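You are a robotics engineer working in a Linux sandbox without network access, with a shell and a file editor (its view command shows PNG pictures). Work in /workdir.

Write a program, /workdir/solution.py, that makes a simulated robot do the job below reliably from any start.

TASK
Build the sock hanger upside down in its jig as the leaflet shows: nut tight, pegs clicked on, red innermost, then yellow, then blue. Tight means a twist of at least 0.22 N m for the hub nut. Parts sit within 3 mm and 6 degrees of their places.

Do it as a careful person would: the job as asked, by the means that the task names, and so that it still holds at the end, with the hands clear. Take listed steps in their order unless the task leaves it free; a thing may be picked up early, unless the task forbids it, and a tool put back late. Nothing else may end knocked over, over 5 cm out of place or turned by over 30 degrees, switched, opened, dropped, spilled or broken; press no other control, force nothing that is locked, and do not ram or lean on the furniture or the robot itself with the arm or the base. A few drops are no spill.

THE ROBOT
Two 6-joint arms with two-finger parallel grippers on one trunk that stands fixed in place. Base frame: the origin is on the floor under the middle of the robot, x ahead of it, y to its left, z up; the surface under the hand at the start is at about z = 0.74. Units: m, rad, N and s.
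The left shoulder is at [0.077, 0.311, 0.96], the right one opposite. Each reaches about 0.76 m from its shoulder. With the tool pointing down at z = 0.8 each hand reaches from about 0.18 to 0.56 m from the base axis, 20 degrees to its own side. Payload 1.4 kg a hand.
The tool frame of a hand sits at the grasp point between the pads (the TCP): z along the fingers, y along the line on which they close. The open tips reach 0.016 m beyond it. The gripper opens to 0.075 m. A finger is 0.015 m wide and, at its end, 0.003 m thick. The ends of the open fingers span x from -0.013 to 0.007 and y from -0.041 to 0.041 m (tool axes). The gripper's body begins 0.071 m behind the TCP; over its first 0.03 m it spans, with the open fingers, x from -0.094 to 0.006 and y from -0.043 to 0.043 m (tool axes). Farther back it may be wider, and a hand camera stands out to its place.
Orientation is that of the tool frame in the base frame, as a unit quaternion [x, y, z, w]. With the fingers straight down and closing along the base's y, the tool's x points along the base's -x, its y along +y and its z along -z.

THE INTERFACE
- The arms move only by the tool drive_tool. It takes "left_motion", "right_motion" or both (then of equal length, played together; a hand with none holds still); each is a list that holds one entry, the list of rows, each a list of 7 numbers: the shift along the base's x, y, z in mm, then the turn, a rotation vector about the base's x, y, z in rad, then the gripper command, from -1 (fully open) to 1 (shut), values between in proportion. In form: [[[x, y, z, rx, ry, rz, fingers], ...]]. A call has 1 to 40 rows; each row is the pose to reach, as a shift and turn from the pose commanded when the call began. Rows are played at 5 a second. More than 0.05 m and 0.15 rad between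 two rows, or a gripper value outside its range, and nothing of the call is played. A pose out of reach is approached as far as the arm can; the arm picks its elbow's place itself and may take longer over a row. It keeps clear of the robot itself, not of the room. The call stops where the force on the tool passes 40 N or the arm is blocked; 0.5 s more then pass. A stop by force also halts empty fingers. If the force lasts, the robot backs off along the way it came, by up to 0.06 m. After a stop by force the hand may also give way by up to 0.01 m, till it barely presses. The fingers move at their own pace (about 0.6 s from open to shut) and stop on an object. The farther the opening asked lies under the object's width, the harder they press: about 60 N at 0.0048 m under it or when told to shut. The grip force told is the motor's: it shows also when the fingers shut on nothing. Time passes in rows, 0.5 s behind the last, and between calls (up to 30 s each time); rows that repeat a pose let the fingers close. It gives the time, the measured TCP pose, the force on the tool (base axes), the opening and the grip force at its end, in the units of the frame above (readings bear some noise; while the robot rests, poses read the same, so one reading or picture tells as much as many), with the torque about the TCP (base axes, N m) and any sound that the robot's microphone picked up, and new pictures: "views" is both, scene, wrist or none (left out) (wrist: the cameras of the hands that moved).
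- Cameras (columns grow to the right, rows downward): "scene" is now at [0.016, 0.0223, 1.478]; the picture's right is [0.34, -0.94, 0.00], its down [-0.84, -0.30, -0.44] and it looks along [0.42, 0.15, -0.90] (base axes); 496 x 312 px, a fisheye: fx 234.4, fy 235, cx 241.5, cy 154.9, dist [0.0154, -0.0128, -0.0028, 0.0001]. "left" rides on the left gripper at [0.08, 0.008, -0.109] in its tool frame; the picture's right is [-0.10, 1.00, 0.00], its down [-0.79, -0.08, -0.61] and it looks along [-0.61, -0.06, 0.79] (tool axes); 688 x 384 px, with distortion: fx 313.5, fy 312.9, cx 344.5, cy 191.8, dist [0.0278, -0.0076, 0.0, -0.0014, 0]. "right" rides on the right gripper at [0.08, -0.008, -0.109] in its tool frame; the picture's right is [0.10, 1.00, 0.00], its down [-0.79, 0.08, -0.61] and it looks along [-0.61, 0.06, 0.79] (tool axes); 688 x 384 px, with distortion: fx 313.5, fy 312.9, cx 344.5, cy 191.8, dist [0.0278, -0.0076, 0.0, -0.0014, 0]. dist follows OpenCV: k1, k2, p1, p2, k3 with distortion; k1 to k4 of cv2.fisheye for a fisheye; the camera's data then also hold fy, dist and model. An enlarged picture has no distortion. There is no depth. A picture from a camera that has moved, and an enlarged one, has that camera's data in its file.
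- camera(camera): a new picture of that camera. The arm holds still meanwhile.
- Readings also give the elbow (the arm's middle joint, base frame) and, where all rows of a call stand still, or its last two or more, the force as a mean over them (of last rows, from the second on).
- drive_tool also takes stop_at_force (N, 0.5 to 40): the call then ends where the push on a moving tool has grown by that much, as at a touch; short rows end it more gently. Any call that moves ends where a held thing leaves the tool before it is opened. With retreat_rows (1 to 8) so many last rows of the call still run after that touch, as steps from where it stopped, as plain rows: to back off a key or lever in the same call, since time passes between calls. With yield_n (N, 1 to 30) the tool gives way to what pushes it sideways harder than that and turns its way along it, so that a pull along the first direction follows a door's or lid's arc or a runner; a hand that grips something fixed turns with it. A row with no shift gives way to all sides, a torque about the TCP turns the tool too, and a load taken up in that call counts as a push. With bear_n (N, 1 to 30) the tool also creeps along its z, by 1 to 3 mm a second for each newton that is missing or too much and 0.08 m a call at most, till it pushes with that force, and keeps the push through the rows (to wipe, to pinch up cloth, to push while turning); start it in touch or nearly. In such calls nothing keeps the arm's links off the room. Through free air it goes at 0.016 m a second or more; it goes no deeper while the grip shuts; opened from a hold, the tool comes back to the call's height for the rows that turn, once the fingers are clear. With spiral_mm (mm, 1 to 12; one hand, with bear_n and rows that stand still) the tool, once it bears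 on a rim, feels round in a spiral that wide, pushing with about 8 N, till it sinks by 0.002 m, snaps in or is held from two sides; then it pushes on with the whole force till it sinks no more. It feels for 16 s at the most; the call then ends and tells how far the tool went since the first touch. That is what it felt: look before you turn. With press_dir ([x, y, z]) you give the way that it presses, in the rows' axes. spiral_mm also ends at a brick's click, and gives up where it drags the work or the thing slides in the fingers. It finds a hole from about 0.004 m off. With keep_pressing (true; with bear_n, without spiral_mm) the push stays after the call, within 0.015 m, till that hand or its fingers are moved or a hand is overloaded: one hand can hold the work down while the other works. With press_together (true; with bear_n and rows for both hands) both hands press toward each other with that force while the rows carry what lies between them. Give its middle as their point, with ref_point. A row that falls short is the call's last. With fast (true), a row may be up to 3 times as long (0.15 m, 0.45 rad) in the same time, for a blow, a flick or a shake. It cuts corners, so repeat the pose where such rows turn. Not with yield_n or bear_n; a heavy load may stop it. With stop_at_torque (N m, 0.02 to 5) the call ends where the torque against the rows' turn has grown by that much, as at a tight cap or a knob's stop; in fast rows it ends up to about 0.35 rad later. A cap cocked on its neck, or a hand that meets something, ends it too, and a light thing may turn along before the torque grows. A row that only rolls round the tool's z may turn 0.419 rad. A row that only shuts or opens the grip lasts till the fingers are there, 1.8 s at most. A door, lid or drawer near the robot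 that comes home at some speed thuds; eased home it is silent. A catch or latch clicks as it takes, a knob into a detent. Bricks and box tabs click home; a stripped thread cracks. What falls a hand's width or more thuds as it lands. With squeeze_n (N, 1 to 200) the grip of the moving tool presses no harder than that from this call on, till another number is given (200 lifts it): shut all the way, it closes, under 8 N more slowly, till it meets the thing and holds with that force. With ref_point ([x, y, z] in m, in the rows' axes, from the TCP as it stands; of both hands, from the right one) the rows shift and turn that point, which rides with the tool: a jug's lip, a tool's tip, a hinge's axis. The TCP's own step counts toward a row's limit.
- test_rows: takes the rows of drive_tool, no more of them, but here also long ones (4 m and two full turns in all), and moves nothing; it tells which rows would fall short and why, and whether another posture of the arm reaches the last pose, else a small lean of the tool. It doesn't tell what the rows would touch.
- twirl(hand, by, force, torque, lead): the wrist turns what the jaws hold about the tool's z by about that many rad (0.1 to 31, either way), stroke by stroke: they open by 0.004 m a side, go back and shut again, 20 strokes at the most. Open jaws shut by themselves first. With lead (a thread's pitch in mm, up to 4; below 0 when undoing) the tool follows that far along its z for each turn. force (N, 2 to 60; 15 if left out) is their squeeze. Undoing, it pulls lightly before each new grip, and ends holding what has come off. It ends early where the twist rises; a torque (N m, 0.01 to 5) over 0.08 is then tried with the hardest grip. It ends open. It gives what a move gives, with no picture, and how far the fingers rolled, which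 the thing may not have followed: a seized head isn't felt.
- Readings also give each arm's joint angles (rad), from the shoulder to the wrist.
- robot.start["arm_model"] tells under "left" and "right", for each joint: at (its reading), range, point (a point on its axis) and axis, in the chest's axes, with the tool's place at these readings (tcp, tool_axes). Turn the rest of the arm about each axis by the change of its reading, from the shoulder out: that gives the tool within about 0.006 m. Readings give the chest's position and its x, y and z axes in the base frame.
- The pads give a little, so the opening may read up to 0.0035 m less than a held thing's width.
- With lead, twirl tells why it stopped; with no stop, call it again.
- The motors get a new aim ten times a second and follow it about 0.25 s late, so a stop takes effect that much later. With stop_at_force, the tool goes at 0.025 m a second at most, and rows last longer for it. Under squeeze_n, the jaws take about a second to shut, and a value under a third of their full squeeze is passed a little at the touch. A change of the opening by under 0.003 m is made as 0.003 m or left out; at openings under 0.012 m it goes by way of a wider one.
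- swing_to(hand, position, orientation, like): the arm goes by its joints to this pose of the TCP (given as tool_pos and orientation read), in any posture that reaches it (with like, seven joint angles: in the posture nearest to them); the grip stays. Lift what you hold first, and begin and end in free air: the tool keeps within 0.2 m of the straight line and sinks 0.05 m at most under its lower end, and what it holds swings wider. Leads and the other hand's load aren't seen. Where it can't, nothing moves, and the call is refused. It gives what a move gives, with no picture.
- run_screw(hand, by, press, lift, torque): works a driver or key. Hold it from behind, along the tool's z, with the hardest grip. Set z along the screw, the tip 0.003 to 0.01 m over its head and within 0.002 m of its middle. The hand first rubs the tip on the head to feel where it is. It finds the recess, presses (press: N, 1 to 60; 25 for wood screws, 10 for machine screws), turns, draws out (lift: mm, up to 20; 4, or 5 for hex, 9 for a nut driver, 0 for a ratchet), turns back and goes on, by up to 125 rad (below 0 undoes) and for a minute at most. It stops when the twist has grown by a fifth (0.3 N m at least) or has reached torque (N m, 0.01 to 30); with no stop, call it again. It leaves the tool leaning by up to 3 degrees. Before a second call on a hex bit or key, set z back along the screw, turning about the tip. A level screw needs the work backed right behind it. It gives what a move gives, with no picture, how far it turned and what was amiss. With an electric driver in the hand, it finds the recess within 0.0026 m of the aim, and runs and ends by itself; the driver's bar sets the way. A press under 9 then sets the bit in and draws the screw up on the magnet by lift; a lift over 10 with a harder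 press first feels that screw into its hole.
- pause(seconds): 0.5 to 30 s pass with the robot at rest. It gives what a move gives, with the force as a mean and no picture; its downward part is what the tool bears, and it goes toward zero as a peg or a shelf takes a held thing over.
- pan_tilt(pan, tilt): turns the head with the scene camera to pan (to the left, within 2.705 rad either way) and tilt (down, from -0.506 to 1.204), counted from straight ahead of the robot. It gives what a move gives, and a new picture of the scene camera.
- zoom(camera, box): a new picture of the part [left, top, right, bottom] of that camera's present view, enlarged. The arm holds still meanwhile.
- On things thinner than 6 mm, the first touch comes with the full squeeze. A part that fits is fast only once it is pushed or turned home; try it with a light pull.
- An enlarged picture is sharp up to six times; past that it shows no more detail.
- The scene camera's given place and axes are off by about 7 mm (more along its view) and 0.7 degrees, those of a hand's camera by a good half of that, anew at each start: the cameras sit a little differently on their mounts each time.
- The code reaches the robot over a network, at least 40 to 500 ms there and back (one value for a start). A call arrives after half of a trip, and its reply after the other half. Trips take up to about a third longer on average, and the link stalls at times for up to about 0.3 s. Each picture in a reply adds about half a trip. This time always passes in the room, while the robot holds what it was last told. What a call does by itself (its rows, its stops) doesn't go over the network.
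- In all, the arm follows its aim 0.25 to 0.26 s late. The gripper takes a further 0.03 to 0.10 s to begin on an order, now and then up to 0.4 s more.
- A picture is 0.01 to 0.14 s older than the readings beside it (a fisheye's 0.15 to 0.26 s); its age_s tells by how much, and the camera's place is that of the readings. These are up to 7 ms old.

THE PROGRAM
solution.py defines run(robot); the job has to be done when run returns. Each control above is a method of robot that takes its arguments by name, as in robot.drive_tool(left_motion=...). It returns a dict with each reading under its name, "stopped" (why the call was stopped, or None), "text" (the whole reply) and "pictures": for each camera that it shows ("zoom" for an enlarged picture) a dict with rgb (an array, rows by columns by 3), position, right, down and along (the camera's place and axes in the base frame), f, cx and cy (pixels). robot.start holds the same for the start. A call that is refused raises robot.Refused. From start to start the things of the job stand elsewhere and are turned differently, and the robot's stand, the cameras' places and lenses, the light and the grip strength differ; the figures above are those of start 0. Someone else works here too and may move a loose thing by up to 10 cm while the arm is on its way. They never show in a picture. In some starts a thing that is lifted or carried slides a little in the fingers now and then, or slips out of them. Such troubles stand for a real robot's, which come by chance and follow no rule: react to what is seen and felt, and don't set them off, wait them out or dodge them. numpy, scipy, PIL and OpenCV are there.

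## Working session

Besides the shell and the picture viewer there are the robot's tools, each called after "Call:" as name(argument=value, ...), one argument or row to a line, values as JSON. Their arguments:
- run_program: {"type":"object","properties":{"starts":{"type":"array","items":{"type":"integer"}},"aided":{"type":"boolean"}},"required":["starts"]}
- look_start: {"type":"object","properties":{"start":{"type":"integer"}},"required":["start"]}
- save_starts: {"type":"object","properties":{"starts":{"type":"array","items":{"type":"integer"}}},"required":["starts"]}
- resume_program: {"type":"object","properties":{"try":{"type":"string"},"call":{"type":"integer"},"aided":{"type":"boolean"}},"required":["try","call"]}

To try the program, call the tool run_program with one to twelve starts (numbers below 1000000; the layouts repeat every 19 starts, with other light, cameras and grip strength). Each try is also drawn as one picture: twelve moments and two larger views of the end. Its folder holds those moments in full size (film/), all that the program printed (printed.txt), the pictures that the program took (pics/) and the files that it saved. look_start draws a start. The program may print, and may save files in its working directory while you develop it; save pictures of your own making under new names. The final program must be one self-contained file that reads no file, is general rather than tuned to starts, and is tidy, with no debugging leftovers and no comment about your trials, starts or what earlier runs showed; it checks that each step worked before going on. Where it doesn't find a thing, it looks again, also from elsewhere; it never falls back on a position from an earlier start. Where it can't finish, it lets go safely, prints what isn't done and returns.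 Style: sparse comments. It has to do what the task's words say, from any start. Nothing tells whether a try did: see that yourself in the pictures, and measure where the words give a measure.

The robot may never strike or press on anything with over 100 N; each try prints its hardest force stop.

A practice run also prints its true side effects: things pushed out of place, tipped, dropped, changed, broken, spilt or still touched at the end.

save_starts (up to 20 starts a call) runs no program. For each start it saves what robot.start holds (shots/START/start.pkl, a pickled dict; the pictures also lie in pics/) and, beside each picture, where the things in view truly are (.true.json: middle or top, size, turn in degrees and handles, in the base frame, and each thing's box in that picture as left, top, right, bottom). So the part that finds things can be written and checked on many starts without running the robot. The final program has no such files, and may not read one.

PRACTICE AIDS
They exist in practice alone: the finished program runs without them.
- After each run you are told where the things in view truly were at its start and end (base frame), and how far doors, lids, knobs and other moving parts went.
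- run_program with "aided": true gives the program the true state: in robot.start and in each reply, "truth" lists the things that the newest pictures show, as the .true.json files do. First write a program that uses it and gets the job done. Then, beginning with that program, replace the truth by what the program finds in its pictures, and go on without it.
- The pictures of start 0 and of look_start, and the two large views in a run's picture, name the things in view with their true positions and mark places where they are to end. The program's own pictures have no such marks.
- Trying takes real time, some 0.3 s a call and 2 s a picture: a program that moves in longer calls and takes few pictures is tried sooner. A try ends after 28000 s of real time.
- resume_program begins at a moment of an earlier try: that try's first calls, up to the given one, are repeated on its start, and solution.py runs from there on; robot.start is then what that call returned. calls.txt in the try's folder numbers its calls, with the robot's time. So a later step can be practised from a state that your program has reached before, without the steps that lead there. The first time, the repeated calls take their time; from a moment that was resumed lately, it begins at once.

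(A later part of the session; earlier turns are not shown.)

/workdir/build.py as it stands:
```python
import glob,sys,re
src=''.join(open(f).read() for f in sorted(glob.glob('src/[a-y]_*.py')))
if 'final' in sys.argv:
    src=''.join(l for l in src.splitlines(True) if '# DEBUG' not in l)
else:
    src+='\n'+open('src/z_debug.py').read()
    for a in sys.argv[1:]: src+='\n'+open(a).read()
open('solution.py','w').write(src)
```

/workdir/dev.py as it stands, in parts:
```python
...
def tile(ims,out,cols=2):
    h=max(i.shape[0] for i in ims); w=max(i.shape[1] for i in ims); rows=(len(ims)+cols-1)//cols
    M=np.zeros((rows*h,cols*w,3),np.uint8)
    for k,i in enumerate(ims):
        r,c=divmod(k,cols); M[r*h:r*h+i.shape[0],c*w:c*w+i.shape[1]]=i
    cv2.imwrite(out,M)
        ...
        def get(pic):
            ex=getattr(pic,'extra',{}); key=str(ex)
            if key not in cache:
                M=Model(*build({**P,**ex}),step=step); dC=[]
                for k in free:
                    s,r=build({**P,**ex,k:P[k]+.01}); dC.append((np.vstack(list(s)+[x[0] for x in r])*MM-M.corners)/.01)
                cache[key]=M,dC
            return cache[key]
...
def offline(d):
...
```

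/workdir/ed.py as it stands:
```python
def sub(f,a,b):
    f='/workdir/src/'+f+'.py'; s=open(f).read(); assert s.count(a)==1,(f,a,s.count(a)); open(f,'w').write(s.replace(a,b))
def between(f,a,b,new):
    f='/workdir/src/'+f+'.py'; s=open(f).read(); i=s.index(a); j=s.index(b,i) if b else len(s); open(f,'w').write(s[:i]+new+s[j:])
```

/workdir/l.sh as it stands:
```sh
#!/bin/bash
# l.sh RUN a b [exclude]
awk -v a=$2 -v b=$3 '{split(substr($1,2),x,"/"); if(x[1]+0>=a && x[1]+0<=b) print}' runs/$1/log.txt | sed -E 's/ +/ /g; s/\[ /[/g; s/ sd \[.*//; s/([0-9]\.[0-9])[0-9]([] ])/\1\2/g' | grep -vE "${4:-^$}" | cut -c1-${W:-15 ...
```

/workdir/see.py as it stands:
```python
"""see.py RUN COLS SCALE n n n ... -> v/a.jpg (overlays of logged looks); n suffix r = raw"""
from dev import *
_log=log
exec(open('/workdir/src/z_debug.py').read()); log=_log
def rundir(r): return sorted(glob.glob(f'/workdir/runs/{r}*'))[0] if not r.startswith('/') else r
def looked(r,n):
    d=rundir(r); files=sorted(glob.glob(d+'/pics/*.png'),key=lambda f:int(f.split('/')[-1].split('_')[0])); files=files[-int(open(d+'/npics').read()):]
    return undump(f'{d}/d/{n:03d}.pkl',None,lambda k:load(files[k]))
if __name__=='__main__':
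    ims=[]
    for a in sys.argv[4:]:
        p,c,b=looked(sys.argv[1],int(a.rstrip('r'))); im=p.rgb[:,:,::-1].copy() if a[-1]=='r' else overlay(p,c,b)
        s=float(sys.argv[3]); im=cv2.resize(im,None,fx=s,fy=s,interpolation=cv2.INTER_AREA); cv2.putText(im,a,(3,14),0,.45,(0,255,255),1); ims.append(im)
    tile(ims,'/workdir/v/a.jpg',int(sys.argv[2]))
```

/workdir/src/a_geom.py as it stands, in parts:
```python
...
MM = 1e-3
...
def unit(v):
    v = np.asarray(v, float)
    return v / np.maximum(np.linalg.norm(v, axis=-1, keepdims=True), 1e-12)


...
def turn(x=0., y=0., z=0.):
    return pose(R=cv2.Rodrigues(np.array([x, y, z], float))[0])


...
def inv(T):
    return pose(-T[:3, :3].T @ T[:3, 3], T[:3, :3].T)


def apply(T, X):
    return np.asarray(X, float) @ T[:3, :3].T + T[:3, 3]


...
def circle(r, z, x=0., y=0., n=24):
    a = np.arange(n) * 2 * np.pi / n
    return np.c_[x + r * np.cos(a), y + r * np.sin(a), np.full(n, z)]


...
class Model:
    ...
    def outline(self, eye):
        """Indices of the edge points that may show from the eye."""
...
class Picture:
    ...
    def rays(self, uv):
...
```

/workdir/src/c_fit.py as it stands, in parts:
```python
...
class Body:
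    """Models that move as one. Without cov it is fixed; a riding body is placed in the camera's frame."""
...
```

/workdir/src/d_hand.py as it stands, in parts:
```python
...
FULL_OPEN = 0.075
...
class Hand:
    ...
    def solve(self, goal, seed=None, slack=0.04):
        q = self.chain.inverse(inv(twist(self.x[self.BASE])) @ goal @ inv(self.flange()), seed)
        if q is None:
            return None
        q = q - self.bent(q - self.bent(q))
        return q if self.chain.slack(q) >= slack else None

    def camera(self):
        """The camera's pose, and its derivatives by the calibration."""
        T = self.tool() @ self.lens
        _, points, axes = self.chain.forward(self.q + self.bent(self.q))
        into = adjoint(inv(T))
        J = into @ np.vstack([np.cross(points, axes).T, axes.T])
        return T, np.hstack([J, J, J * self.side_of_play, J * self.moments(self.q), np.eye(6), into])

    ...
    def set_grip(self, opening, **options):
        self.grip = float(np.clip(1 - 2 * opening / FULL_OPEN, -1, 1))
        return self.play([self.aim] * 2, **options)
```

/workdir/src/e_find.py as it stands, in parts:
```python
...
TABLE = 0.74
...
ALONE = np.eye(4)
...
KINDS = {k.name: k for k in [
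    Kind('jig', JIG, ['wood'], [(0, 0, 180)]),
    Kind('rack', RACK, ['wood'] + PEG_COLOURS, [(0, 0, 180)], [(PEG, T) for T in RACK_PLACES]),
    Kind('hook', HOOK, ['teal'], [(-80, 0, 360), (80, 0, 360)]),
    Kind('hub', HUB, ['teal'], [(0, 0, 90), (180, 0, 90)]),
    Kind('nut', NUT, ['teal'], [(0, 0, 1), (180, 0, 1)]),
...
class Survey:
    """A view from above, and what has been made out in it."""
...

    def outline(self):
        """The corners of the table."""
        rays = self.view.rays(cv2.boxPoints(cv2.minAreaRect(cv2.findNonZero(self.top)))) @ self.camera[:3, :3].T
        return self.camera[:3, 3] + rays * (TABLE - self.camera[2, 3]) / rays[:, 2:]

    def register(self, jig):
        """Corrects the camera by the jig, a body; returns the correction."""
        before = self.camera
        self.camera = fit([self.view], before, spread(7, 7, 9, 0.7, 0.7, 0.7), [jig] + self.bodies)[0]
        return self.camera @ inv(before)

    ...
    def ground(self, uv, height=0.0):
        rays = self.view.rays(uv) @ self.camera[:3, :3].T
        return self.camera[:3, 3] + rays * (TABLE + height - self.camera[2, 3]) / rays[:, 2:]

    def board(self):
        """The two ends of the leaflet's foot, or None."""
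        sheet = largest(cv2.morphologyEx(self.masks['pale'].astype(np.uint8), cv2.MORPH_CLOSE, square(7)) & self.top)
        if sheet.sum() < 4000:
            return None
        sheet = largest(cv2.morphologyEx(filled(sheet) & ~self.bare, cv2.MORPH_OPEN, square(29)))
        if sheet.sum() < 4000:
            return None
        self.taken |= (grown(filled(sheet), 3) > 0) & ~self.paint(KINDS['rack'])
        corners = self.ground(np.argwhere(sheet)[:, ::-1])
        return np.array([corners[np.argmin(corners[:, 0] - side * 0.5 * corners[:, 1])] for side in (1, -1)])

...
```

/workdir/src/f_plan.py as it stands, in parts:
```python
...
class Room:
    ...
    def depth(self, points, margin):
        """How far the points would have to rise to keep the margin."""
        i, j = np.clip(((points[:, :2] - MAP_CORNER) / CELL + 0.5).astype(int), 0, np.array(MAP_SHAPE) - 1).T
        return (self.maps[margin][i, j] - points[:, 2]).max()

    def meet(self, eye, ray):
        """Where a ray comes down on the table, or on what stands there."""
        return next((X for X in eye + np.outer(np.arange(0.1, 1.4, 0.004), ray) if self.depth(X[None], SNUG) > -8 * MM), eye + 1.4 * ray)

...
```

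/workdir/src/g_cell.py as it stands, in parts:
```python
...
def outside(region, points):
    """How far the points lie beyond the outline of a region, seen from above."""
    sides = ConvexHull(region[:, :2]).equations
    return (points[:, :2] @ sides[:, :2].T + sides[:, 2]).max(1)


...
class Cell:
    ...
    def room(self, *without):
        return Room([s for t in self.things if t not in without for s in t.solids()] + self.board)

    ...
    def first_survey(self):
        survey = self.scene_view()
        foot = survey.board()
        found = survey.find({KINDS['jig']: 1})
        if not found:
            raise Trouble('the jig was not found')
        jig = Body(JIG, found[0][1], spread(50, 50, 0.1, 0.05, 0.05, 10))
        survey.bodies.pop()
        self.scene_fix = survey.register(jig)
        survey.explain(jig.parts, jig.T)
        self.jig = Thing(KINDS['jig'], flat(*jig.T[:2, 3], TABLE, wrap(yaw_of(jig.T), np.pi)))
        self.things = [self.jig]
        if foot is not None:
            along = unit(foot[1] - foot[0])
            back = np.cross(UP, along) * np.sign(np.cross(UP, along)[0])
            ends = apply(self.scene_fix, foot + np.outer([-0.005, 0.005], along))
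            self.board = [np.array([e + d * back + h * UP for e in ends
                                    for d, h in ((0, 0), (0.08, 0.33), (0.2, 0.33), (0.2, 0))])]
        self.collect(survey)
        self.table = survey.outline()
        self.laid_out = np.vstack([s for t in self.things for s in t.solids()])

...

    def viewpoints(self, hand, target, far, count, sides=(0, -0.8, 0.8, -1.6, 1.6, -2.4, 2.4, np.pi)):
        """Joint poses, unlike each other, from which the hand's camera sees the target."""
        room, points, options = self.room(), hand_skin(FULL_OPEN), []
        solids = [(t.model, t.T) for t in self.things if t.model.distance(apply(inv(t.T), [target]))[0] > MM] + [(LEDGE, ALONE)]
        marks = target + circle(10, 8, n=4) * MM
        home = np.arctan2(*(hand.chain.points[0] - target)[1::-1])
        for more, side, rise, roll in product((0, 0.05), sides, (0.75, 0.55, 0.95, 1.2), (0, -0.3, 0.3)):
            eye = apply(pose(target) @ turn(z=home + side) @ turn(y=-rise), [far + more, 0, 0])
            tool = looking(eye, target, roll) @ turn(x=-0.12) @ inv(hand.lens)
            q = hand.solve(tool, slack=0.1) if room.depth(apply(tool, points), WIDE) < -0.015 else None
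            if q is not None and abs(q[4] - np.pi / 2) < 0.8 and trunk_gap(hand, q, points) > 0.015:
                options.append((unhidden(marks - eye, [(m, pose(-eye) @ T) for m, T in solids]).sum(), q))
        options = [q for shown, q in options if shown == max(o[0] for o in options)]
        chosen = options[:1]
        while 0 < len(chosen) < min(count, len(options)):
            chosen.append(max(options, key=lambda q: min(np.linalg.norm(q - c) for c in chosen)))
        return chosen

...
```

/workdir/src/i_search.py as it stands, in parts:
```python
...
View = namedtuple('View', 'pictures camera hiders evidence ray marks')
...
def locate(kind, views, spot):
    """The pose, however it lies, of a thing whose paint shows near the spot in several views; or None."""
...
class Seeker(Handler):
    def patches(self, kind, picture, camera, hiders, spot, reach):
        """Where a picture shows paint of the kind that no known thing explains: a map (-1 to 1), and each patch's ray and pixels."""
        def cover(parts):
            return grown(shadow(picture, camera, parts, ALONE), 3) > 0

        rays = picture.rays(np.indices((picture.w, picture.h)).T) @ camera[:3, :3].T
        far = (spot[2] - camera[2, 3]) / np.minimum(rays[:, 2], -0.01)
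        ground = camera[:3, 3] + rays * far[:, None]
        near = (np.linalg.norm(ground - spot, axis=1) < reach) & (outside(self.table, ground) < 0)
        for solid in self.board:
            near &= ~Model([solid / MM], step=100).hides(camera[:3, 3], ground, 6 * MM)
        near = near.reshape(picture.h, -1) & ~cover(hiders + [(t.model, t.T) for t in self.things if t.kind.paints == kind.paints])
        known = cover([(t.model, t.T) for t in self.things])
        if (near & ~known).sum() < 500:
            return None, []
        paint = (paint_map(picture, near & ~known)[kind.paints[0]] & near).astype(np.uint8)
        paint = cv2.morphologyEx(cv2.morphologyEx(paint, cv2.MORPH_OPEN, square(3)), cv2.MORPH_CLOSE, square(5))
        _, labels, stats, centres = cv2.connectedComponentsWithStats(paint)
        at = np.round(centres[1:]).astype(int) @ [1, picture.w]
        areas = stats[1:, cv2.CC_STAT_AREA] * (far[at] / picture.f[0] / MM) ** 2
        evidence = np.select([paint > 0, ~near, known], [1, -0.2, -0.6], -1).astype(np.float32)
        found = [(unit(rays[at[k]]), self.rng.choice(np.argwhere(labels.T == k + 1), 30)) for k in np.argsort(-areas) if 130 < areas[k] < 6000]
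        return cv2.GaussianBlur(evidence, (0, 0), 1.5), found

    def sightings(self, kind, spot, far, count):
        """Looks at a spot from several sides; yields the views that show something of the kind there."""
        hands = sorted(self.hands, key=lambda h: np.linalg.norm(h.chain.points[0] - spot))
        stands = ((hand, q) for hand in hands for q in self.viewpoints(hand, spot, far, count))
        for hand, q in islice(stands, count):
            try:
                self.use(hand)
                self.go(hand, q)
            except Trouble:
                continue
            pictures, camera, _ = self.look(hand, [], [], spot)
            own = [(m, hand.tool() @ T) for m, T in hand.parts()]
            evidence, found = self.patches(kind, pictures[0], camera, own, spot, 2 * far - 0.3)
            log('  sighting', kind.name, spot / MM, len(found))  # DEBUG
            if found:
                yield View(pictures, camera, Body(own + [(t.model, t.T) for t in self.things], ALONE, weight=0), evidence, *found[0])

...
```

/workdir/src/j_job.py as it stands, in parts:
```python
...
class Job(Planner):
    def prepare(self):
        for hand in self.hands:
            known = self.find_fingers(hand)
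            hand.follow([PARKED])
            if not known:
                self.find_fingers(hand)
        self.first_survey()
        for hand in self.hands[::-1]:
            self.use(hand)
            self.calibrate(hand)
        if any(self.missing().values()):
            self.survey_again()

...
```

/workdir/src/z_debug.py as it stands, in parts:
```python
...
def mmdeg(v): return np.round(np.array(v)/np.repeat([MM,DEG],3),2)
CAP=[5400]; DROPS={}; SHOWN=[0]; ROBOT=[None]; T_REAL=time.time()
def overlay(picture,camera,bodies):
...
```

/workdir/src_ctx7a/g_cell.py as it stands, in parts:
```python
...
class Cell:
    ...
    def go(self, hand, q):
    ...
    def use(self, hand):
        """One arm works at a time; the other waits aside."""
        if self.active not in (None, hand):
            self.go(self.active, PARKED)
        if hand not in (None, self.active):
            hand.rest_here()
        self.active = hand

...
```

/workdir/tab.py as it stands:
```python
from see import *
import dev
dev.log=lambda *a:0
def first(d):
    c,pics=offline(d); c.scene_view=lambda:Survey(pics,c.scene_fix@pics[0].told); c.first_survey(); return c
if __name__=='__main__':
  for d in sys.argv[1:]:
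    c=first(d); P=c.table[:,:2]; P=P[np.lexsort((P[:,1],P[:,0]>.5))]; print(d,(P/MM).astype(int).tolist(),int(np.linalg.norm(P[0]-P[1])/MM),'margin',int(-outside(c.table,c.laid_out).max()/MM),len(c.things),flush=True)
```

```bash
cd /workdir && cat > /tmp/e.py <<'E'
from ed import *
between('e_find','    def outline(self):','    def register','')
sub('e_find','''    def board(self):''','''    def corners(self):
        """The corners of the table."""
        return self.ground(cv2.boxPoints(cv2.minAreaRect(cv2.findNonZero(self.top))))

    def board(self):''')
sub('g_cell','survey.outline()','survey.corners()')
sub('z_debug','CAP=[5400]','CAP=[7800]')
E
python3 - < /tmp/e.py && python3 build.py && ls -d runs/030_start{0,1,2,4,17,18,21,22,24,32,33,34} runs/028_start{26,27} runs/027_start{14,16} | xargs -P2 -n8 python3 tab.py; cat dev.py
```

```text
runs/030_start2 [[140, -826], [142, 591], [870, -820], [881, 586]] 1418 margin 32 22
runs/027_start14 [[223, -666], [170, 648], [938, -634], [888, 676]] 1316 margin 44 22
runs/030_start21 [[123, -718], [171, 590], [885, -747], [938, 563]] 1310 margin 22 22
runs/027_start16 [[133, -779], [196, 622], [885, -815], [952, 591]] 1403 margin 46 22
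runs/028_start26 [[191, -756], [194, 583], [878, -753], [893, 580]] 1340 margin 31 22
runs/030_start22 [[189, -657], [232, 676], [930, -683], [969, 654]] 1334 margin 105 22
runs/028_start27 [[278, -626], [175, 682], [1009, -569], [901, 740]] 1312 margin 61 22
runs/030_start24 [[108, -866], [107, 530], [922, -871], [913, 533]] 1397 margin 98 22
runs/030_start0 [[214, -737], [204, 601], [881, -729], [857, 599]] 1338 margin 71 22
runs/030_start32 [[143, -832], [197, 619], [890, -859], [942, 589]] 1452 margin 2 22
runs/030_start1 [[234, -660], [203, 646], [954, -648], [930, 669]] 1307 margin 34 22
runs/030_start17 [[201, -703], [173, 617], [916, -685], [890, 631]] 1320 margin 31 22
runs/030_start33 [[223, -662], [179, 640], [943, -641], [906, 670]] 1304 margin 42 22
runs/030_start18 [[118, -790], [208, 628], [867, -836], [971, 582]] 1421 margin 15 21
runs/030_start34 [[227, -761], [231, 636], [912, -767], [928, 641]] 1397 margin 77 22
runs/030_start4 [[261, -660], [183, 651], [974, -618], [899, 694]] 1314 margin 48 22
import json,glob,pickle,sys,time
import os
os.environ.setdefault('OPENBLAS_NUM_THREADS','1')
for _f in sorted(glob.glob('/workdir/src/[a-y]_*.py')): exec(compile(open(_f).read(),_f,'exec'))
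np.set_printoptions(precision=4, suppress=True, linewidth=170)
log=print
def show(*a): pass
def mmdeg(v): return np.round(np.array(v)/np.repeat([MM,DEG],3),2)
def load(f):
    d=json.load(open(f[:-4]+'.json')); d['rgb']=cv2.imread(f)[:,:,::-1]; p=Picture(d); p.name=f.split('/')[-1][:-4]; return p
def visible(pic,model,T,others=()):
    eye=inv(T)[:3,3]; i=model.outline(eye)
    Xc=apply(T,model.X[i]); uv=pic.project(Xc)
    ok=pic.holds(uv,3)&(Xc[:,2]>.02); i=i[ok]
    if len(i): i=i[~model.hides(eye,model.X[i])]
    for m,To in others:
        if len(i): i=i[~m.hides(inv(To)[:3,3],apply(inv(To)@T,model.X[i]))]
    return i
def draw(pic,items,scale=1,col=(0,0,255)):
    im=cv2.resize(pic.rgb[:,:,::-1],None,fx=scale,fy=scale,interpolation=cv2.INTER_CUBIC).copy()
    for k,(m,T) in enumerate(items):
        i=visible(pic,m,T,[x for j,x in enumerate(items) if j!=k])
        if not len(i): continue
        d=m.tangent[i]*m.length[i,None]*.3
        a=(pic.project(apply(T,m.X[i]-d))+.5)*scale-.5; b=(pic.project(apply(T,m.X[i]+d))+.5)*scale-.5
        for p,q in zip(a,b): cv2.line(im,tuple((p*16).astype(int)),tuple((q*16).astype(int)),col,1,cv2.LINE_AA,4)
    cv2.putText(im,getattr(pic,'name',''),(3,14),0,.45,(0,255,255),1)
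    return im
def tile(ims,out,cols=2):
    h=max(i.shape[0] for i in ims); w=max(i.shape[1] for i in ims); rows=(len(ims)+cols-1)//cols
    M=np.zeros((rows*h,cols*w,3),np.uint8)
    for k,i in enumerate(ims):
        r,c=divmod(k,cols); M[r*h:r*h+i.shape[0],c*w:c*w+i.shape[1]]=i
    cv2.imwrite(out,M)
def shapefit(build,P,free,groups,reaches=(12,8,6,4,3,3,3),prior=3.0,mask=None,step=2.5,verbose=True,anchor=None):
    """groups: list of [T_model_in_cam,[pics]]"""
    P=dict(P); P0=dict(P); G0=anchor and [g[2] for g in groups]
    for reach in reaches:
        cache={}
        def get(pic):
            ex=getattr(pic,'extra',{}); key=str(ex)
            if key not in cache:
                M=Model(*build({**P,**ex}),step=step); dC=[]
                for k in free:
                    s,r=build({**P,**ex,k:P[k]+.01}); dC.append((np.vstack(list(s)+[x[0] for x in r])*MM-M.corners)/.01)
                cache[key]=M,dC
            return cache[key]
        n=len(free); N=n+6*len(groups); Js=[];rs=[];ws=[];gs=[]
        for g,(T,pics,*_) in enumerate(groups):
            for pic in pics:
                M,dC=get(pic); i=visible(pic,M,T)
                if getattr(pic,'sil',0) and len(i): i=silhouette(pic,M,T,i)
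                if len(i)<5: continue
                X=M.X[i]; uv=pic.project(apply(T,X))
                tn=pic.project(apply(T,X+1e-4*M.tangent[i]))-uv; fs=np.linalg.norm(tn,axis=1)/1e-4
                nr=unit(tn)[:,::-1]*[-1,1]
                rr=max(3,int(reach*min(1,pic.f[0]/700)**.5))
                off,w=pic.nearest_edges(uv,nr,rr)
                w=w*np.minimum(1,fs*M.length[i]/6)
                if mask is not None: w=w*mask(pic,uv)
                G=np.stack([((pic.project(apply(T,X+1e-5*e))-uv)*nr).sum(1)/1e-5 for e in np.eye(3)],1)
                J=np.zeros((len(i),N)); a,b,t=[x[i] for x in M.ends]
                for k in range(n): J[:,k]=(G*(dC[k][a]*(1-t[:,None])+dC[k][b]*t[:,None])).sum(1)
                J[:,n+6*g:n+6*g+3]=G; J[:,n+6*g+3:n+6*g+6]=np.cross(X,G)
                Js.append(J);rs.append(off);ws.append(w);gs.append(np.full(len(i),g))
        J=np.vstack(Js);r=np.concatenate(rs);w=np.concatenate(ws);gs=np.concatenate(gs)
        lam=np.r_[np.full(n,1/prior**2),np.tile([1/.01**2]*3+[1/.1**2]*3,len(groups))]*4
        x0=np.r_[[P0[k]-P[k] for k in free],np.zeros(N-n)]; x=np.zeros(N)
        if anchor:
            lam[n:]=np.tile([1/anchor[0]**2]*3+[1/anchor[1]**2]*3,len(groups))*4; x0[n:]=np.concatenate([untwist(inv(g[0])@T0) for g,T0 in zip(groups,G0)])
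        for it in range(6):
            e=r-J@x; W=w/(1+(e/(reach/4 if it<3 else reach/6))**2)
            A=(J.T*W)@J+np.diag(lam); x=np.linalg.solve(A,(J.T*W)@r+lam*x0)
        for k,v in zip(free,x): P[k]+=v
        for g in range(len(groups)): groups[g][0]=groups[g][0]@twist(x[n+6*g:n+6*g+6])
    e=r-J@x; sd=np.sqrt(np.diag(np.linalg.inv(A)))
    if verbose:
        print(' '.join(f'{k}={P[k]:.2f}({sd[j]:.2f})' for j,k in enumerate(free)))
        print('fit',[round(float((w*(np.abs(e)<1))[gs==g].sum()/w[gs==g].sum()),2) for g in range(len(groups))],'med',np.median(np.abs(e[w>.5])))
    return P
def align(pic,M,T,score,span=60):
    """2-D shift of the filled silhouette against a score image; returns the turned pose"""
    S=np.zeros((pic.h,pic.w),np.uint8)
    for s in M.solids:
        X=apply(T,s)
        if X[:,2].min()>.02: cv2.fillConvexPoly(S,cv2.convexHull(pic.project(X).astype(np.int32)),1)
    r=cv2.matchTemplate(cv2.copyMakeBorder(score.astype(np.float32),span,span,span,span,0),S.astype(np.float32),cv2.TM_CCORR)
    d=np.array(cv2.minMaxLoc(r)[3])-span
    c=np.argwhere(S)[:,::-1].mean(0); a,b=unit(pic.rays([c,c+d]))
    return turn(*np.cross(a,b))@T
def notdark(pic,uv):
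    d=cv2.dilate(cv2.morphologyEx((cv2.blur(pic.rgb,(3,3)).max(2)<72).astype(np.uint8)&(np.ptp(cv2.blur(pic.rgb,(3,3)),axis=2)<14),cv2.MORPH_OPEN,np.ones((7,7),np.uint8)),np.ones((9,9),np.uint8))
    return 1-d[uv[:,1].astype(int),uv[:,0].astype(int)]

def silhouette(pic,M,T,i):
    eye=inv(T)[:3,3]; X=M.X[i]; s=unit(np.cross(M.tangent[i],X-eye))*.5*MM
    far=lambda Y: eye+(Y-eye)*3
    return i[M.hides(eye,far(X+s),0)!=M.hides(eye,far(X-s),0)]
def offline(d):
    n=int(d.split('start')[1])%19
    class R: start=pickle.load(open(f'/workdir/shots/{n}/start.pkl','rb'))
    c=Job(R); pics=[load(f) for f in sorted(glob.glob(d+'/pics/*zoom.png'))]; pics=[p for p in pics if p.h==496][:4]
    if os.path.exists(d+'/survey.pkl'):
        sv=pickle.load(open(d+'/survey.pkl','rb')); c.things=[Thing(KINDS[k],T) for k,T in sv['things']]; c.jig=c.things[0]; c.board=sv['board']; c.laid_out=np.vstack([s for t in c.things for s in t.solids()]); c.table=np.vstack([c.laid_out+[x,y,0] for x in(-.03,.2) for y in(-.1,.1)])
    for h in c.hands: h.q=PARKED.copy(); h.aim=h.q.copy()
    return c,pics
```

```bash
cd /workdir && ./l.sh 030_start18 0 200 "jig|TEXT" | head -70; python3 see.py 030_start18 3 0.5 19r 20r 21r 23r 25r 27r 29r 31r 33r; ls runs/030_start18/*.pkl
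```

```text
[2/0] fingers [79.0 10.5 -110.1] [0.1 0.2 0.2] 0.86
[4/1] fingers [79.0 10.3 -110.1] [0.1 0.3 0.2] 0.92
[8/2] fingers [76.2 -7.9 -112.8] [-0.2 0.0 0.3] 0.73
[10/3] fingers [76.4 -7.3 -112.8] [-0.3 -0.1 0.4] 0.89
[17/4] found rack [356.5 -237.7] yaw 166 lean 0 score 1.07
[17/4] found rack [442.1 179.5] yaw 141 lean 0 score 1.07
[17/4] found arm [527.5 287.8] yaw -3 lean 0 score 1.13
[17/4] found hub [479.3 -261.5] yaw 33 lean 0 score 1.12
[17/4] found arm [323.3 -371.8] yaw 159 lean 0 score 1.11
[17/4] found arm [283.5 295.7] yaw -178 lean 0 score 1.10
[17/4] found nut [487.5 -397.5] yaw 0 lean 0 score 1.06
[17/4] found hook [291.7 213.6] yaw 18 lean 80 score 0.91
[30/8] CREPT [0.3 0.7 -0.1 -0.2 -0.0 0.0]
[33/9] CREPT [0.1 0.8 0.1 -0.2 0.0 0.1]
[36/10] CREPT [0.4 0.5 -0.1 -0.0 -0.1 0.1]
[45/12] confirm rack 1.0 [0.4 0.0 0. 0.0 -0. -0.0]
[45/12] confirm rack 1.0 [-0.4 -0.3 -0. -0. -0.0 -0.0]
[45/12] confirm arm 1.1 [0.8 0.5 0. 0. -0. 0.0]
[45/12] confirm hub 1.1 [-0.2 0.3 -0. 0. 0. -0.0]
[45/12] confirm arm 1.1 [0.6 -0.4 0. 0. 0.0 -0. ]
[45/12] confirm arm 1.1 [-0.5 -0.3 0. -0. -0. 0.0]
[45/12] confirm nut 1.0 [-0.7 0.6 -0. 0. 0.0 0.0]
[45/12] confirm hook 0.9 [0.3 0. 0.0 -0. -0.0 0.0]
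[49/12] look [0. 0. 0. 0. 0. 0.] 0.00/0 0
[49/14] sighting arm [196.3 447.9 746.8] 1
[51/14] CREPT [0.7 0.3 0.2 -0.0 0.2 -0.0]
[53/14] look [0. 0. 0. 0. 0. 0.] 0.00/0 0
[53/16] sighting arm [196.3 447.9 746.8] 0
[56/16] look [-4.8 -3.1 -0.1 0.0 -0.5 -0.3] 0.27/123 11
[56/18] sighting arm [196.3 447.9 746.8] 2
[56/18] LOCATED arm 0.3 [135.0 504.0 771.7] up [-0.2 0.6 0.7] rest False [0.3 0.3 0.2 0.2 0.2 0.2 0.2 0.2]
[61/18] look [0. 0. 0. 0. 0. 0.] 0.00/0 0
[61/20] sighting arm [170. -420. 740.] 4
[64/20] look [0.1 -0.1 0.1 -0.0 0.0 0.0] 0.38/21 11
[64/22] sighting arm [170. -420. 740.] 6
[67/22] look [0. 0. 0. 0. 0. 0.] 0.00/0 0
[67/24] sighting arm [150.8 -434.9 748.4] 3
[70/24] look [-0.3 -0.8 -0.7 0.2 -0.2 -0.1] 0.60/28 5
[70/26] sighting arm [150.8 -434.9 748.4] 5
[70/26] LOCATED arm -0.3 [51.3 -420.4 760.9] up [0.0 -0.9 0.1] rest False [-0.3 -0.3 -0.3 -0.3 -0.3 -0.3 -0.3 -0.3]
[74/26] look [-1.0 -0.5 0.5 0.1 0.1 -0.1 ] 0.67/451 0
[74/28] sighting arm [170. -140. 740.] 4
[77/28] look [-1.6 0.4 -1.2 0.1 -0.3 -0.1] 0.69/754 1
[77/30] sighting arm [170. -140. 740.] 5
[83/30] CREPT [0.4 0.4 0.3 -0.1 0.0 0.1]
[85/30] look [1.7 -0.4 -1.7 0.1 0.2 0.1] 0.80/266 0
[85/32] sighting arm [170. 140. 740.] 7
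[92/32] look [0.3 -2.7 0.4 -0.0 0.2 0.4 ] 0.81/178 1
[92/34] sighting arm [130.7 -33.6 748.6] 3
[94/34] CREPT [0.4 -0.3 0.3 -0.0 0.1 -0.0]
[96/34] look [0.6 -0.6 -1.0 0.0 -0.1 0.2] 0.73/257 0
[96/36] sighting arm [130.7 -33.6 748.6] 2
[96/36] LOCATED arm 0.3 [152.4 13. 778.9] up [0.3 0.9 0. ] rest False [0.3 0.3 0.3 0.3 0.3 0.3 0.3 0.3 ]
[101/36] CREPT [0.4 0.5 0.0 -0.0 0.0 0.0]
[103/36] look [0.0 0.0 0.4 0.1 -0.1 -0.1 ] 0.79/123 0
[103/38] sighting arm [170. 140. 740.] 5
[105/38] CREPT [0.6 0.6 -0.0 -0.1 0.0 0.0]
[107/38] look [0.9 -1.3 1.7 -0.0 -0.4 -0.2] 0.66/232 1
[107/40] sighting arm [154.1 70.5 747.8] 1
[109/40] CREPT [0.5 0.4 0.1 -0.1 0.1 0.1]
[111/40] look [-0.4 -0.5 0.6 -0.0 -0.1 -0.1] 0.73/140 0
[111/42] sighting arm [154.1 70.5 747.8] 3
[111/42] LOCATED arm 0.3 [276.4 132.6 941.5] up [0.8 0.4 0.3] rest False [0.3 0.3 0.3 0.3 0.3 0.3 0.3 0.2]
[114/42] CREPT [0.6 0.0 0.0 0.0 0.1 0.0]
[116/42] look [0. 0. 0. 0. 0. 0.] 0.00/0 0
[116/44] sighting arm [170. 420. 740.] 0
[119/44] look [-0.0 0.2 -0.3 0.1 0.0 0.0] 0.23/61 11
[119/46] sighting arm [170. 420. 740.] 1
[124/46] look [0.8 1.2 -0.3 -0.4 0.3 0.1] 0.79/75 1
[124/48] sighting arm [480. -420. 740.] 1
runs/030_start18/state_215.pkl
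runs/030_start18/state_240.pkl
runs/030_start18/state_269.pkl
runs/030_start18/state_291.pkl
runs/030_start18/state_321.pkl
runs/030_start18/state_351.pkl
runs/030_start18/state_end.pkl
runs/030_start18/views_111.pkl
runs/030_start18/views_134.pkl
runs/030_start18/views_146.pkl
runs/030_start18/views_195.pkl
runs/030_start18/views_370.pkl
runs/030_start18/views_384.pkl
runs/030_start18/views_393.pkl
runs/030_start18/views_454.pkl
runs/030_start18/views_488.pkl
runs/030_start18/views_56.pkl
runs/030_start18/views_70.pkl
runs/030_start18/views_96.pkl
```

View /workdir/v/a.jpg

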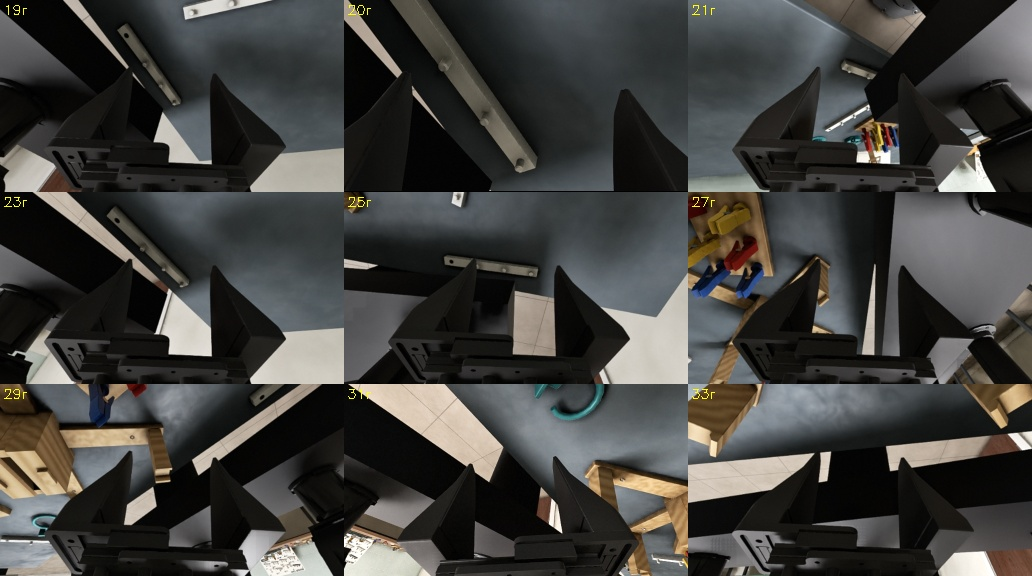

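```bash
cd /workdir && sed -n 1,99p src/e_find.py | grep -n "" | sed -n 35,99p | cut -d: -f2-; cat > /tmp/t.py <<'E'
import sys; sys.path.insert(0,'/workdir')
from see import *
import dev
dev.log=lambda *a:0
ims=[]
for d in ['030_start18','030_start32','030_start2','030_start24','027_start16','030_start34']:
    c,pics=offline('runs/'+d); s=Survey(pics,pics[0].told); im=s.view.rgb[:,:,::-1].copy()
    for m,col in((s.bare,(0,255,0)),(s.top,(255,0,255))): cv2.drawContours(im,cv2.findContours(m,cv2.RETR_EXTERNAL,cv2.CHAIN_APPROX_SIMPLE)[0],-1,col,3)
    cv2.polylines(im,[cv2.boxPoints(cv2.minAreaRect(cv2.findNonZero(s.top))).astype(int)],1,(0,0,255),3)
    ims.append(cv2.resize(im,None,fx=520/im.shape[1],fy=520/im.shape[1],interpolation=cv2.INTER_AREA))
tile(ims,'v/a.jpg',2)
E
python3 /tmp/t.py
```

```text
        return None


KINDS = {k.name: k for k in [
    Kind('jig', JIG, ['wood'], [(0, 0, 180)]),
    Kind('rack', RACK, ['wood'] + PEG_COLOURS, [(0, 0, 180)], [(PEG, T) for T in RACK_PLACES]),
    Kind('hook', HOOK, ['teal'], [(-80, 0, 360), (80, 0, 360)]),
    Kind('hub', HUB, ['teal'], [(0, 0, 90), (180, 0, 90)]),
    Kind('nut', NUT, ['teal'], [(0, 0, 1), (180, 0, 1)]),
    Kind('arm', ARM, ['white'], [(0, 0, 360), (90, 0, 360), (-90, 0, 360)]),
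    *[Kind(c + ' peg', PEG, [c], [(0, 0, 180), (90, 0, 360), (0, 97, 360)]) for c in PEG_COLOURS]]}
PARTS = {'hook': 1, 'hub': 1, 'arm': 4, 'nut': 1, 'red peg': 4, 'yellow peg': 4, 'blue peg': 4}


def from_above(pictures, camera, size=1.25 * MM):
    """One picture, as if looking straight down, out of several that were taken from one spot."""
    x0, x1, y0, y1 = REGION
    rows, columns = np.mgrid[:int((x1 - x0) / size), :int((y1 - y0) / size)]
    ground = np.c_[x1 - rows.ravel() * size, y1 - columns.ravel() * size, np.full(rows.size, TABLE)]
    X = apply(inv(camera), ground)
    rgb, depth = np.zeros((*rows.shape, 3), np.uint8), np.zeros(rows.shape)
    for p in pictures:
        uv = p.project(X).reshape(*rows.shape, 2)
        inside = np.minimum(uv, [p.w - 1, p.h - 1] - uv).min(2) * (X[:, 2] > 0.6 * np.linalg.norm(X, axis=1) - 0.2).reshape(rows.shape)
        better = inside > depth
        rgb[better], depth[better] = p.sample(p.rgb, uv)[better], inside[better]
    x, y, z = camera[:3, 3]
    view = Picture(dict(rgb=rgb, position=(x, y, z), right=(0, -1, 0), down=(-1, 0, 0), along=(0, 0, -1),
                        f=(z - TABLE) / size, cx=(y1 - y) / size, cy=(x1 - x) / size))
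    view.covered = depth > 0
    view.middle = (np.abs(ground[:, :2] - [0.42, 0]) < [0.2, 0.62]).all(1).reshape(rows.shape)
    return view


def paint_map(picture, middle):
    """The paint of each pixel, as masks by name, judged against the colour of the table's middle."""
    tone = np.log(picture.soft + 8)
    tone = tone - np.median(tone[middle & (picture.rgb.max(2) > 50)], axis=0)
    hue = tone[..., :2] - tone[..., 1:]
    nearest = np.argmin([((hue - p) ** 2).sum(2) for p in PAINTS.values()], axis=0)
    masks = {name: nearest == k for k, name in enumerate(PAINTS)}
    grey, neutral = tone.mean(2), np.abs(hue - 0.06).max(2) < 0.15
    behind = cv2.medianBlur(np.clip(160 + 80 * grey, 0, 255).astype(np.uint8), 61) / 80 - 2
    masks['pale'] = neutral & (grey > 0.35)
    masks['white'] = neutral & (grey > np.minimum(behind, 0.25) + 0.27)
    masks['table'] &= ~masks['pale'] & (np.abs(hue).max(2) < 0.1) & (grey > -0.55)
    return masks


def shadow(picture, camera, parts, T, corner=(0, 0), shape=None, scale=1.0):
    """The pixels that the parts cover, in the picture or in a window of it."""
    mask = np.zeros(shape or (picture.h, picture.w), np.uint8)
    for model, offset in parts:
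        X = apply(inv(camera) @ T @ offset, model.corners)
        uv, k = np.clip((picture.project(X) - corner) * 8 * scale, -1e5, 1e5).astype(np.int32), 0
        for solid in model.solids:
            if X[k:k + len(solid), 2].min() > 0.01:
                cv2.fillConvexPoly(mask, cv2.convexHull(uv[k:k + len(solid)]), 1, shift=3)
            k += len(solid)
    return mask


def grown(mask, pixels):
    return cv2.dilate(mask.astype(np.uint8), cv2.getStructuringElement(cv2.MORPH_ELLIPSE, (2 * pixels + 1,) * 2))
```

View /workdir/v/a.jpg

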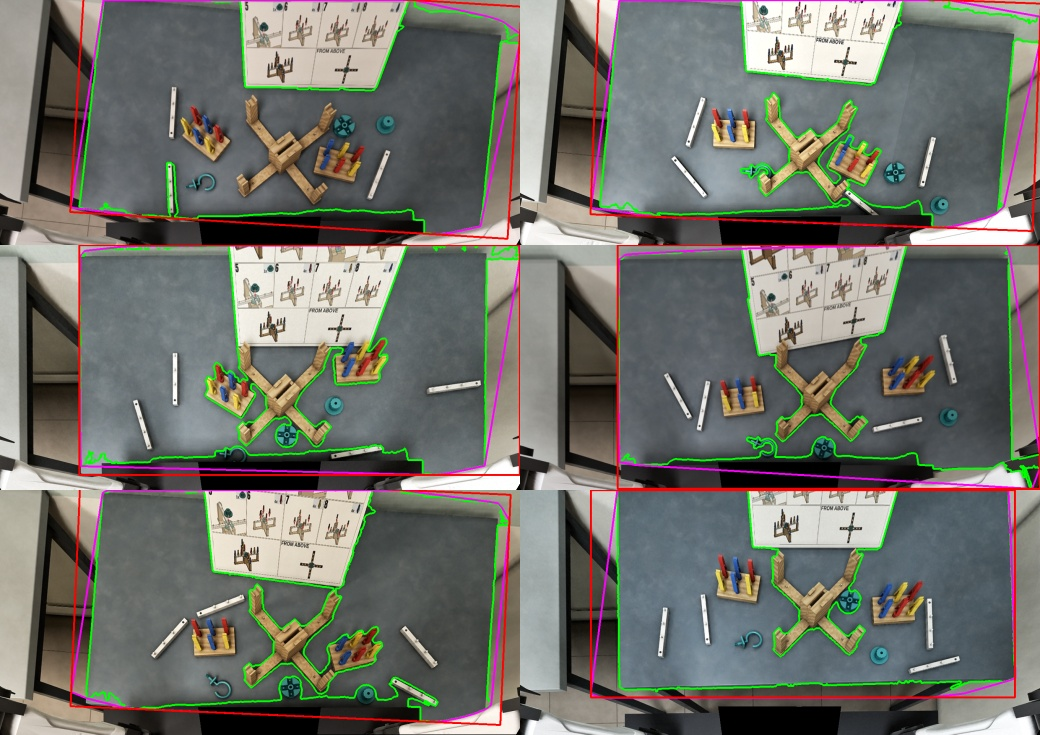

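```bash
cd /workdir && cat > /tmp/e.py <<'E'
from ed import *
between('e_find','    def corners(self):','    def board','''    def corners(self):
        """The corners of the table, whose sides show best at mid depth."""
        points = self.ground(np.argwhere(self.bare.T)[::7])
        middle = np.abs(points[:, 0] - 0.47) < 0.2
        frame = min((turn(z=a) for a in np.arange(-0.4, 0.4, 0.005)), key=lambda T: np.ptp(points[middle] @ T[:3, 1]))
        x, y, _ = apply(inv(frame), points).T
        sides = y[middle].min(), y[middle].max()
        x = x[(y > sides[0] + 0.03) & (y < sides[1] - 0.03)]
        return apply(frame, np.array(list(product((x.min(), x.max()), sides, [TABLE]))))

''')
sub('i_search','(outside(self.table, ground) < 0)','(outside(self.table, ground) < -5 * MM)')
sub('i_search','''        found = [(unit(rays[at[k]]), self.rng.choice(np.argwhere(labels.T == k + 1), 30)) for k in np.argsort(-areas) if 130 < areas[k] < 6000]
''','''        merits = areas * (1.2 - np.linalg.norm(ground[at] - spot, axis=1) / reach) ** 2
        found = [(unit(rays[at[k]]), self.rng.choice(np.argwhere(labels.T == k + 1), 30))
                 for k in np.argsort(-merits) if 3.5 * kind.model.radius / MM < areas[k] < 6000]
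''')
sub('i_search','''                self.use(hand)
                self.go(hand, q)
''','''                self.use(hand)
                self.go(hand, q)
                hand.set_grip(FULL_OPEN)
''')
sub('g_cell','''    def viewpoints(self, hand, target, far, count, sides=(0, -0.8, 0.8, -1.6, 1.6, -2.4, 2.4, np.pi)):''','''    def viewpoints(self, hand, target, far, count, sides=(0, -0.8, 0.8, -1.6, 1.6, -2.4, 2.4, np.pi), size=0.01):''')
sub('g_cell','''        marks = target + circle(10, 8, n=4) * MM''','''        marks = target + np.vstack([circle(r, 0.008, n=4) for r in (0.01, size)])''')
sub('g_cell','''if shown == max(o[0] for o in options)]''','''if shown >= max(o[0] for o in options) - 1]''')
sub('i_search','self.viewpoints(hand, spot, far, count))','self.viewpoints(hand, spot, far, count, size=0.6 * kind.model.radius))')
E
python3 - < /tmp/e.py && python3 build.py && ls -d runs/030_start{0,1,2,4,17,18,21,22,24,32,33,34} runs/028_start{26,27} runs/027_start{14,16} | xargs -P2 -n8 python3 tab.py; grep -n "def set_grip" -A14 src/d_hand.py; grep -n "def circle" -A4 src/a_geom.py; python3 -c "
from dev import *
print({k:round(v.model.radius/MM) for k,v in KINDS.items()})"
```

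```text
runs/030_start2 [[141, -717], [141, 588], [876, -717], [876, 588]] 1305 margin 28 22
runs/027_start14 [[233, -665], [155, 634], [964, -621], [886, 678]] 1302 margin 48 22
runs/030_start21 [[127, -719], [153, 582], [886, -734], [912, 567]] 1303 margin 27 22
runs/027_start16 [[96, -725], [200, 575], [875, -787], [979, 513]] 1305 margin 55 22
runs/028_start26 [[206, -765], [122, 538], [953, -717], [868, 587]] 1307 margin 49 22
runs/030_start22 [[182, -621], [273, 677], [927, -673], [1018, 625]] 1301 margin 88 22
runs/028_start27 [[303, -625], [173, 671], [1029, -552], [899, 744]] 1303 margin 44 22
runs/030_start24 [[174, -777], [154, 524], [924, -765], [905, 536]] 1302 margin 42 22
runs/030_start0 [[277, -738], [193, 561], [940, -695], [855, 604]] 1302 margin 46 22
runs/030_start32 [[85, -707], [208, 591], [879, -782], [1002, 516]] 1305 margin 43 22
runs/030_start1 [[257, -660], [199, 641], [987, -627], [929, 674]] 1302 margin 31 22
runs/030_start33 [[227, -662], [162, 636], [960, -626], [895, 672]] 1300 margin 50 22
runs/030_start17 [[210, -705], [138, 593], [950, -665], [878, 634]] 1301 margin 43 22
runs/030_start18 [[74, -696], [217, 600], [859, -782], [1002, 513]] 1304 margin 19 21
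runs/030_start34 [[263, -762], [230, 540], [958, -745], [926, 557]] 1303 margin 51 22
runs/030_start4 [[285, -659], [181, 638], [1000, -601], [896, 696]] 1302 margin 45 22
344:    def set_grip(self, opening, **options):
345-        self.grip = float(np.clip(1 - 2 * opening / FULL_OPEN, -1, 1))
346-        return self.play([self.aim] * 2, **options)
86:def circle(r, z, x=0., y=0., n=24):
87-    a = np.arange(n) * 2 * np.pi / n
88-    return np.c_[x + r * np.cos(a), y + r * np.sin(a), np.full(n, z)]
89-
90-
{'jig': 182, 'rack': 78, 'hook': 48, 'hub': 33, 'nut': 31, 'arm': 81, 'red peg': 38, 'yellow peg': 38, 'blue peg': 38}
```

```bash
cd /workdir && cat > srch.py <<'E'
"""srch.py RUN kind x y look look ... : patches and locate on logged looks"""
from tab import *
run,kind=sys.argv[1],KINDS[sys.argv[2]]; spot=np.r_[float(sys.argv[3]),float(sys.argv[4]),745]*MM
job=first('runs/'+run); dev.log=print; views=[]; ims=[]
for n in sys.argv[5:]:
    p,c,b=looked(run,int(n)); fing=[x for x in b if x.rides][0]
    own=[(m,c@fing.T@T) for m,T in fing.parts]
    ev,found=job.patches(kind,p,c,own,spot,float(os.environ.get('R',.14)))
    print(n,[ (job.room().meet(c[:3,3],r)/MM).astype(int).tolist() for r,_ in found])
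    im=p.rgb[:,:,::-1].copy()
    if ev is not None: im[...,2]=np.where(ev>0,255,im[...,2]); im[...,0]=np.where(ev<-.9,im[...,0]//2+100,im[...,0])
    ims.append(cv2.resize(im,None,fx=.5,fy=.5))
    if found: views.append(View([p,looked(run,int(n)+1)[0]],c,Body(own+[(t.model,t.T) for t in job.things],ALONE,weight=0),ev,*found[0]))
tile(ims,'v/a.jpg',3)
if os.environ.get('LOC'):
  for vs in combinations(views,2):
    across=[np.eye(3)-np.outer(v.ray,v.ray) for v in vs]
    locate(kind,vs,spot+np.linalg.solve(sum(across)+0.001*np.eye(3),sum(A@(v.camera[:3,3]-spot) for A,v in zip(across,vs))))
E
LOC=1 python3 srch.py 030_start18 arm 166 -385 19 21 23 25; R=.26 python3 srch.py 030_start18 arm 170 -140 27 29;  R=.26 python3 srch.py 030_start18 arm 170 140 31 37;  R=.26 python3 srch.py 030_start18 arm 170 420 43 45; R=.26 python3 srch.py 030_start18 arm 170 -420 19 21 23 25 27 29
```

```text
19 [[152, -374, 748], [192, -498, 748]]
21 [[150, -434, 748], [212, -387, 747]]
23 [[150, -372, 747], [168, -500, 746]]
25 [[151, -419, 745], [157, -327, 746], [131, -494, 748]]
  LOCATED arm 0.80 [ 151.19 -391.59  751.  ] up [ 0.02 -0.03  1.  ] rest True [0.8  0.8  0.8  0.79 0.79 0.74 0.74 0.73]
  LOCATED arm 1.05 [ 152.25 -391.67  753.2 ] up [ 0.02 -0.04  1.  ] rest False [1.05 1.05 0.93 0.93 0.9  0.87 0.87 0.86]
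  LOCATED arm 1.09 [ 153.71 -391.44  752.6 ] up [ 0.01 -0.04  1.  ] rest True [1.09 1.09 1.   1.   0.96 0.93 0.88 0.87]
  LOCATED arm 0.75 [ 150.41 -392.34  751.79] up [ 0.02 -0.03  1.  ] rest True [0.75 0.75 0.75 0.75 0.75 0.66 0.66 0.6 ]
  LOCATED arm 0.79 [ 152.88 -390.76  749.74] up [ 0.   -0.03  1.  ] rest True [0.79 0.68 0.55 0.54 0.54 0.5  0.5  0.45]
  LOCATED arm 0.90 [ 153.18 -390.86  755.77] up [-0.   -0.99  0.11] rest False [0.9  0.9  0.9  0.88 0.86 0.86 0.85 0.84]
27 [[149, -76, 746], [272, -14, 747]]
29 [[133, -275, 748], [214, -64, 747], [162, -11, 747], [158, -325, 746]]
31 [[205, 91, 746], [187, 243, 747]]
37 []
43 []
45 [[253, 237, 747]]
19 [[152, -374, 748], [191, -502, 746]]
21 [[150, -434, 748], [212, -387, 747], [140, -246, 747], [241, -261, 747]]
23 [[150, -372, 747], [167, -501, 748]]
25 [[151, -419, 745], [157, -327, 746], [131, -494, 748]]
27 []
29 [[133, -275, 748], [161, -324, 748]]
```

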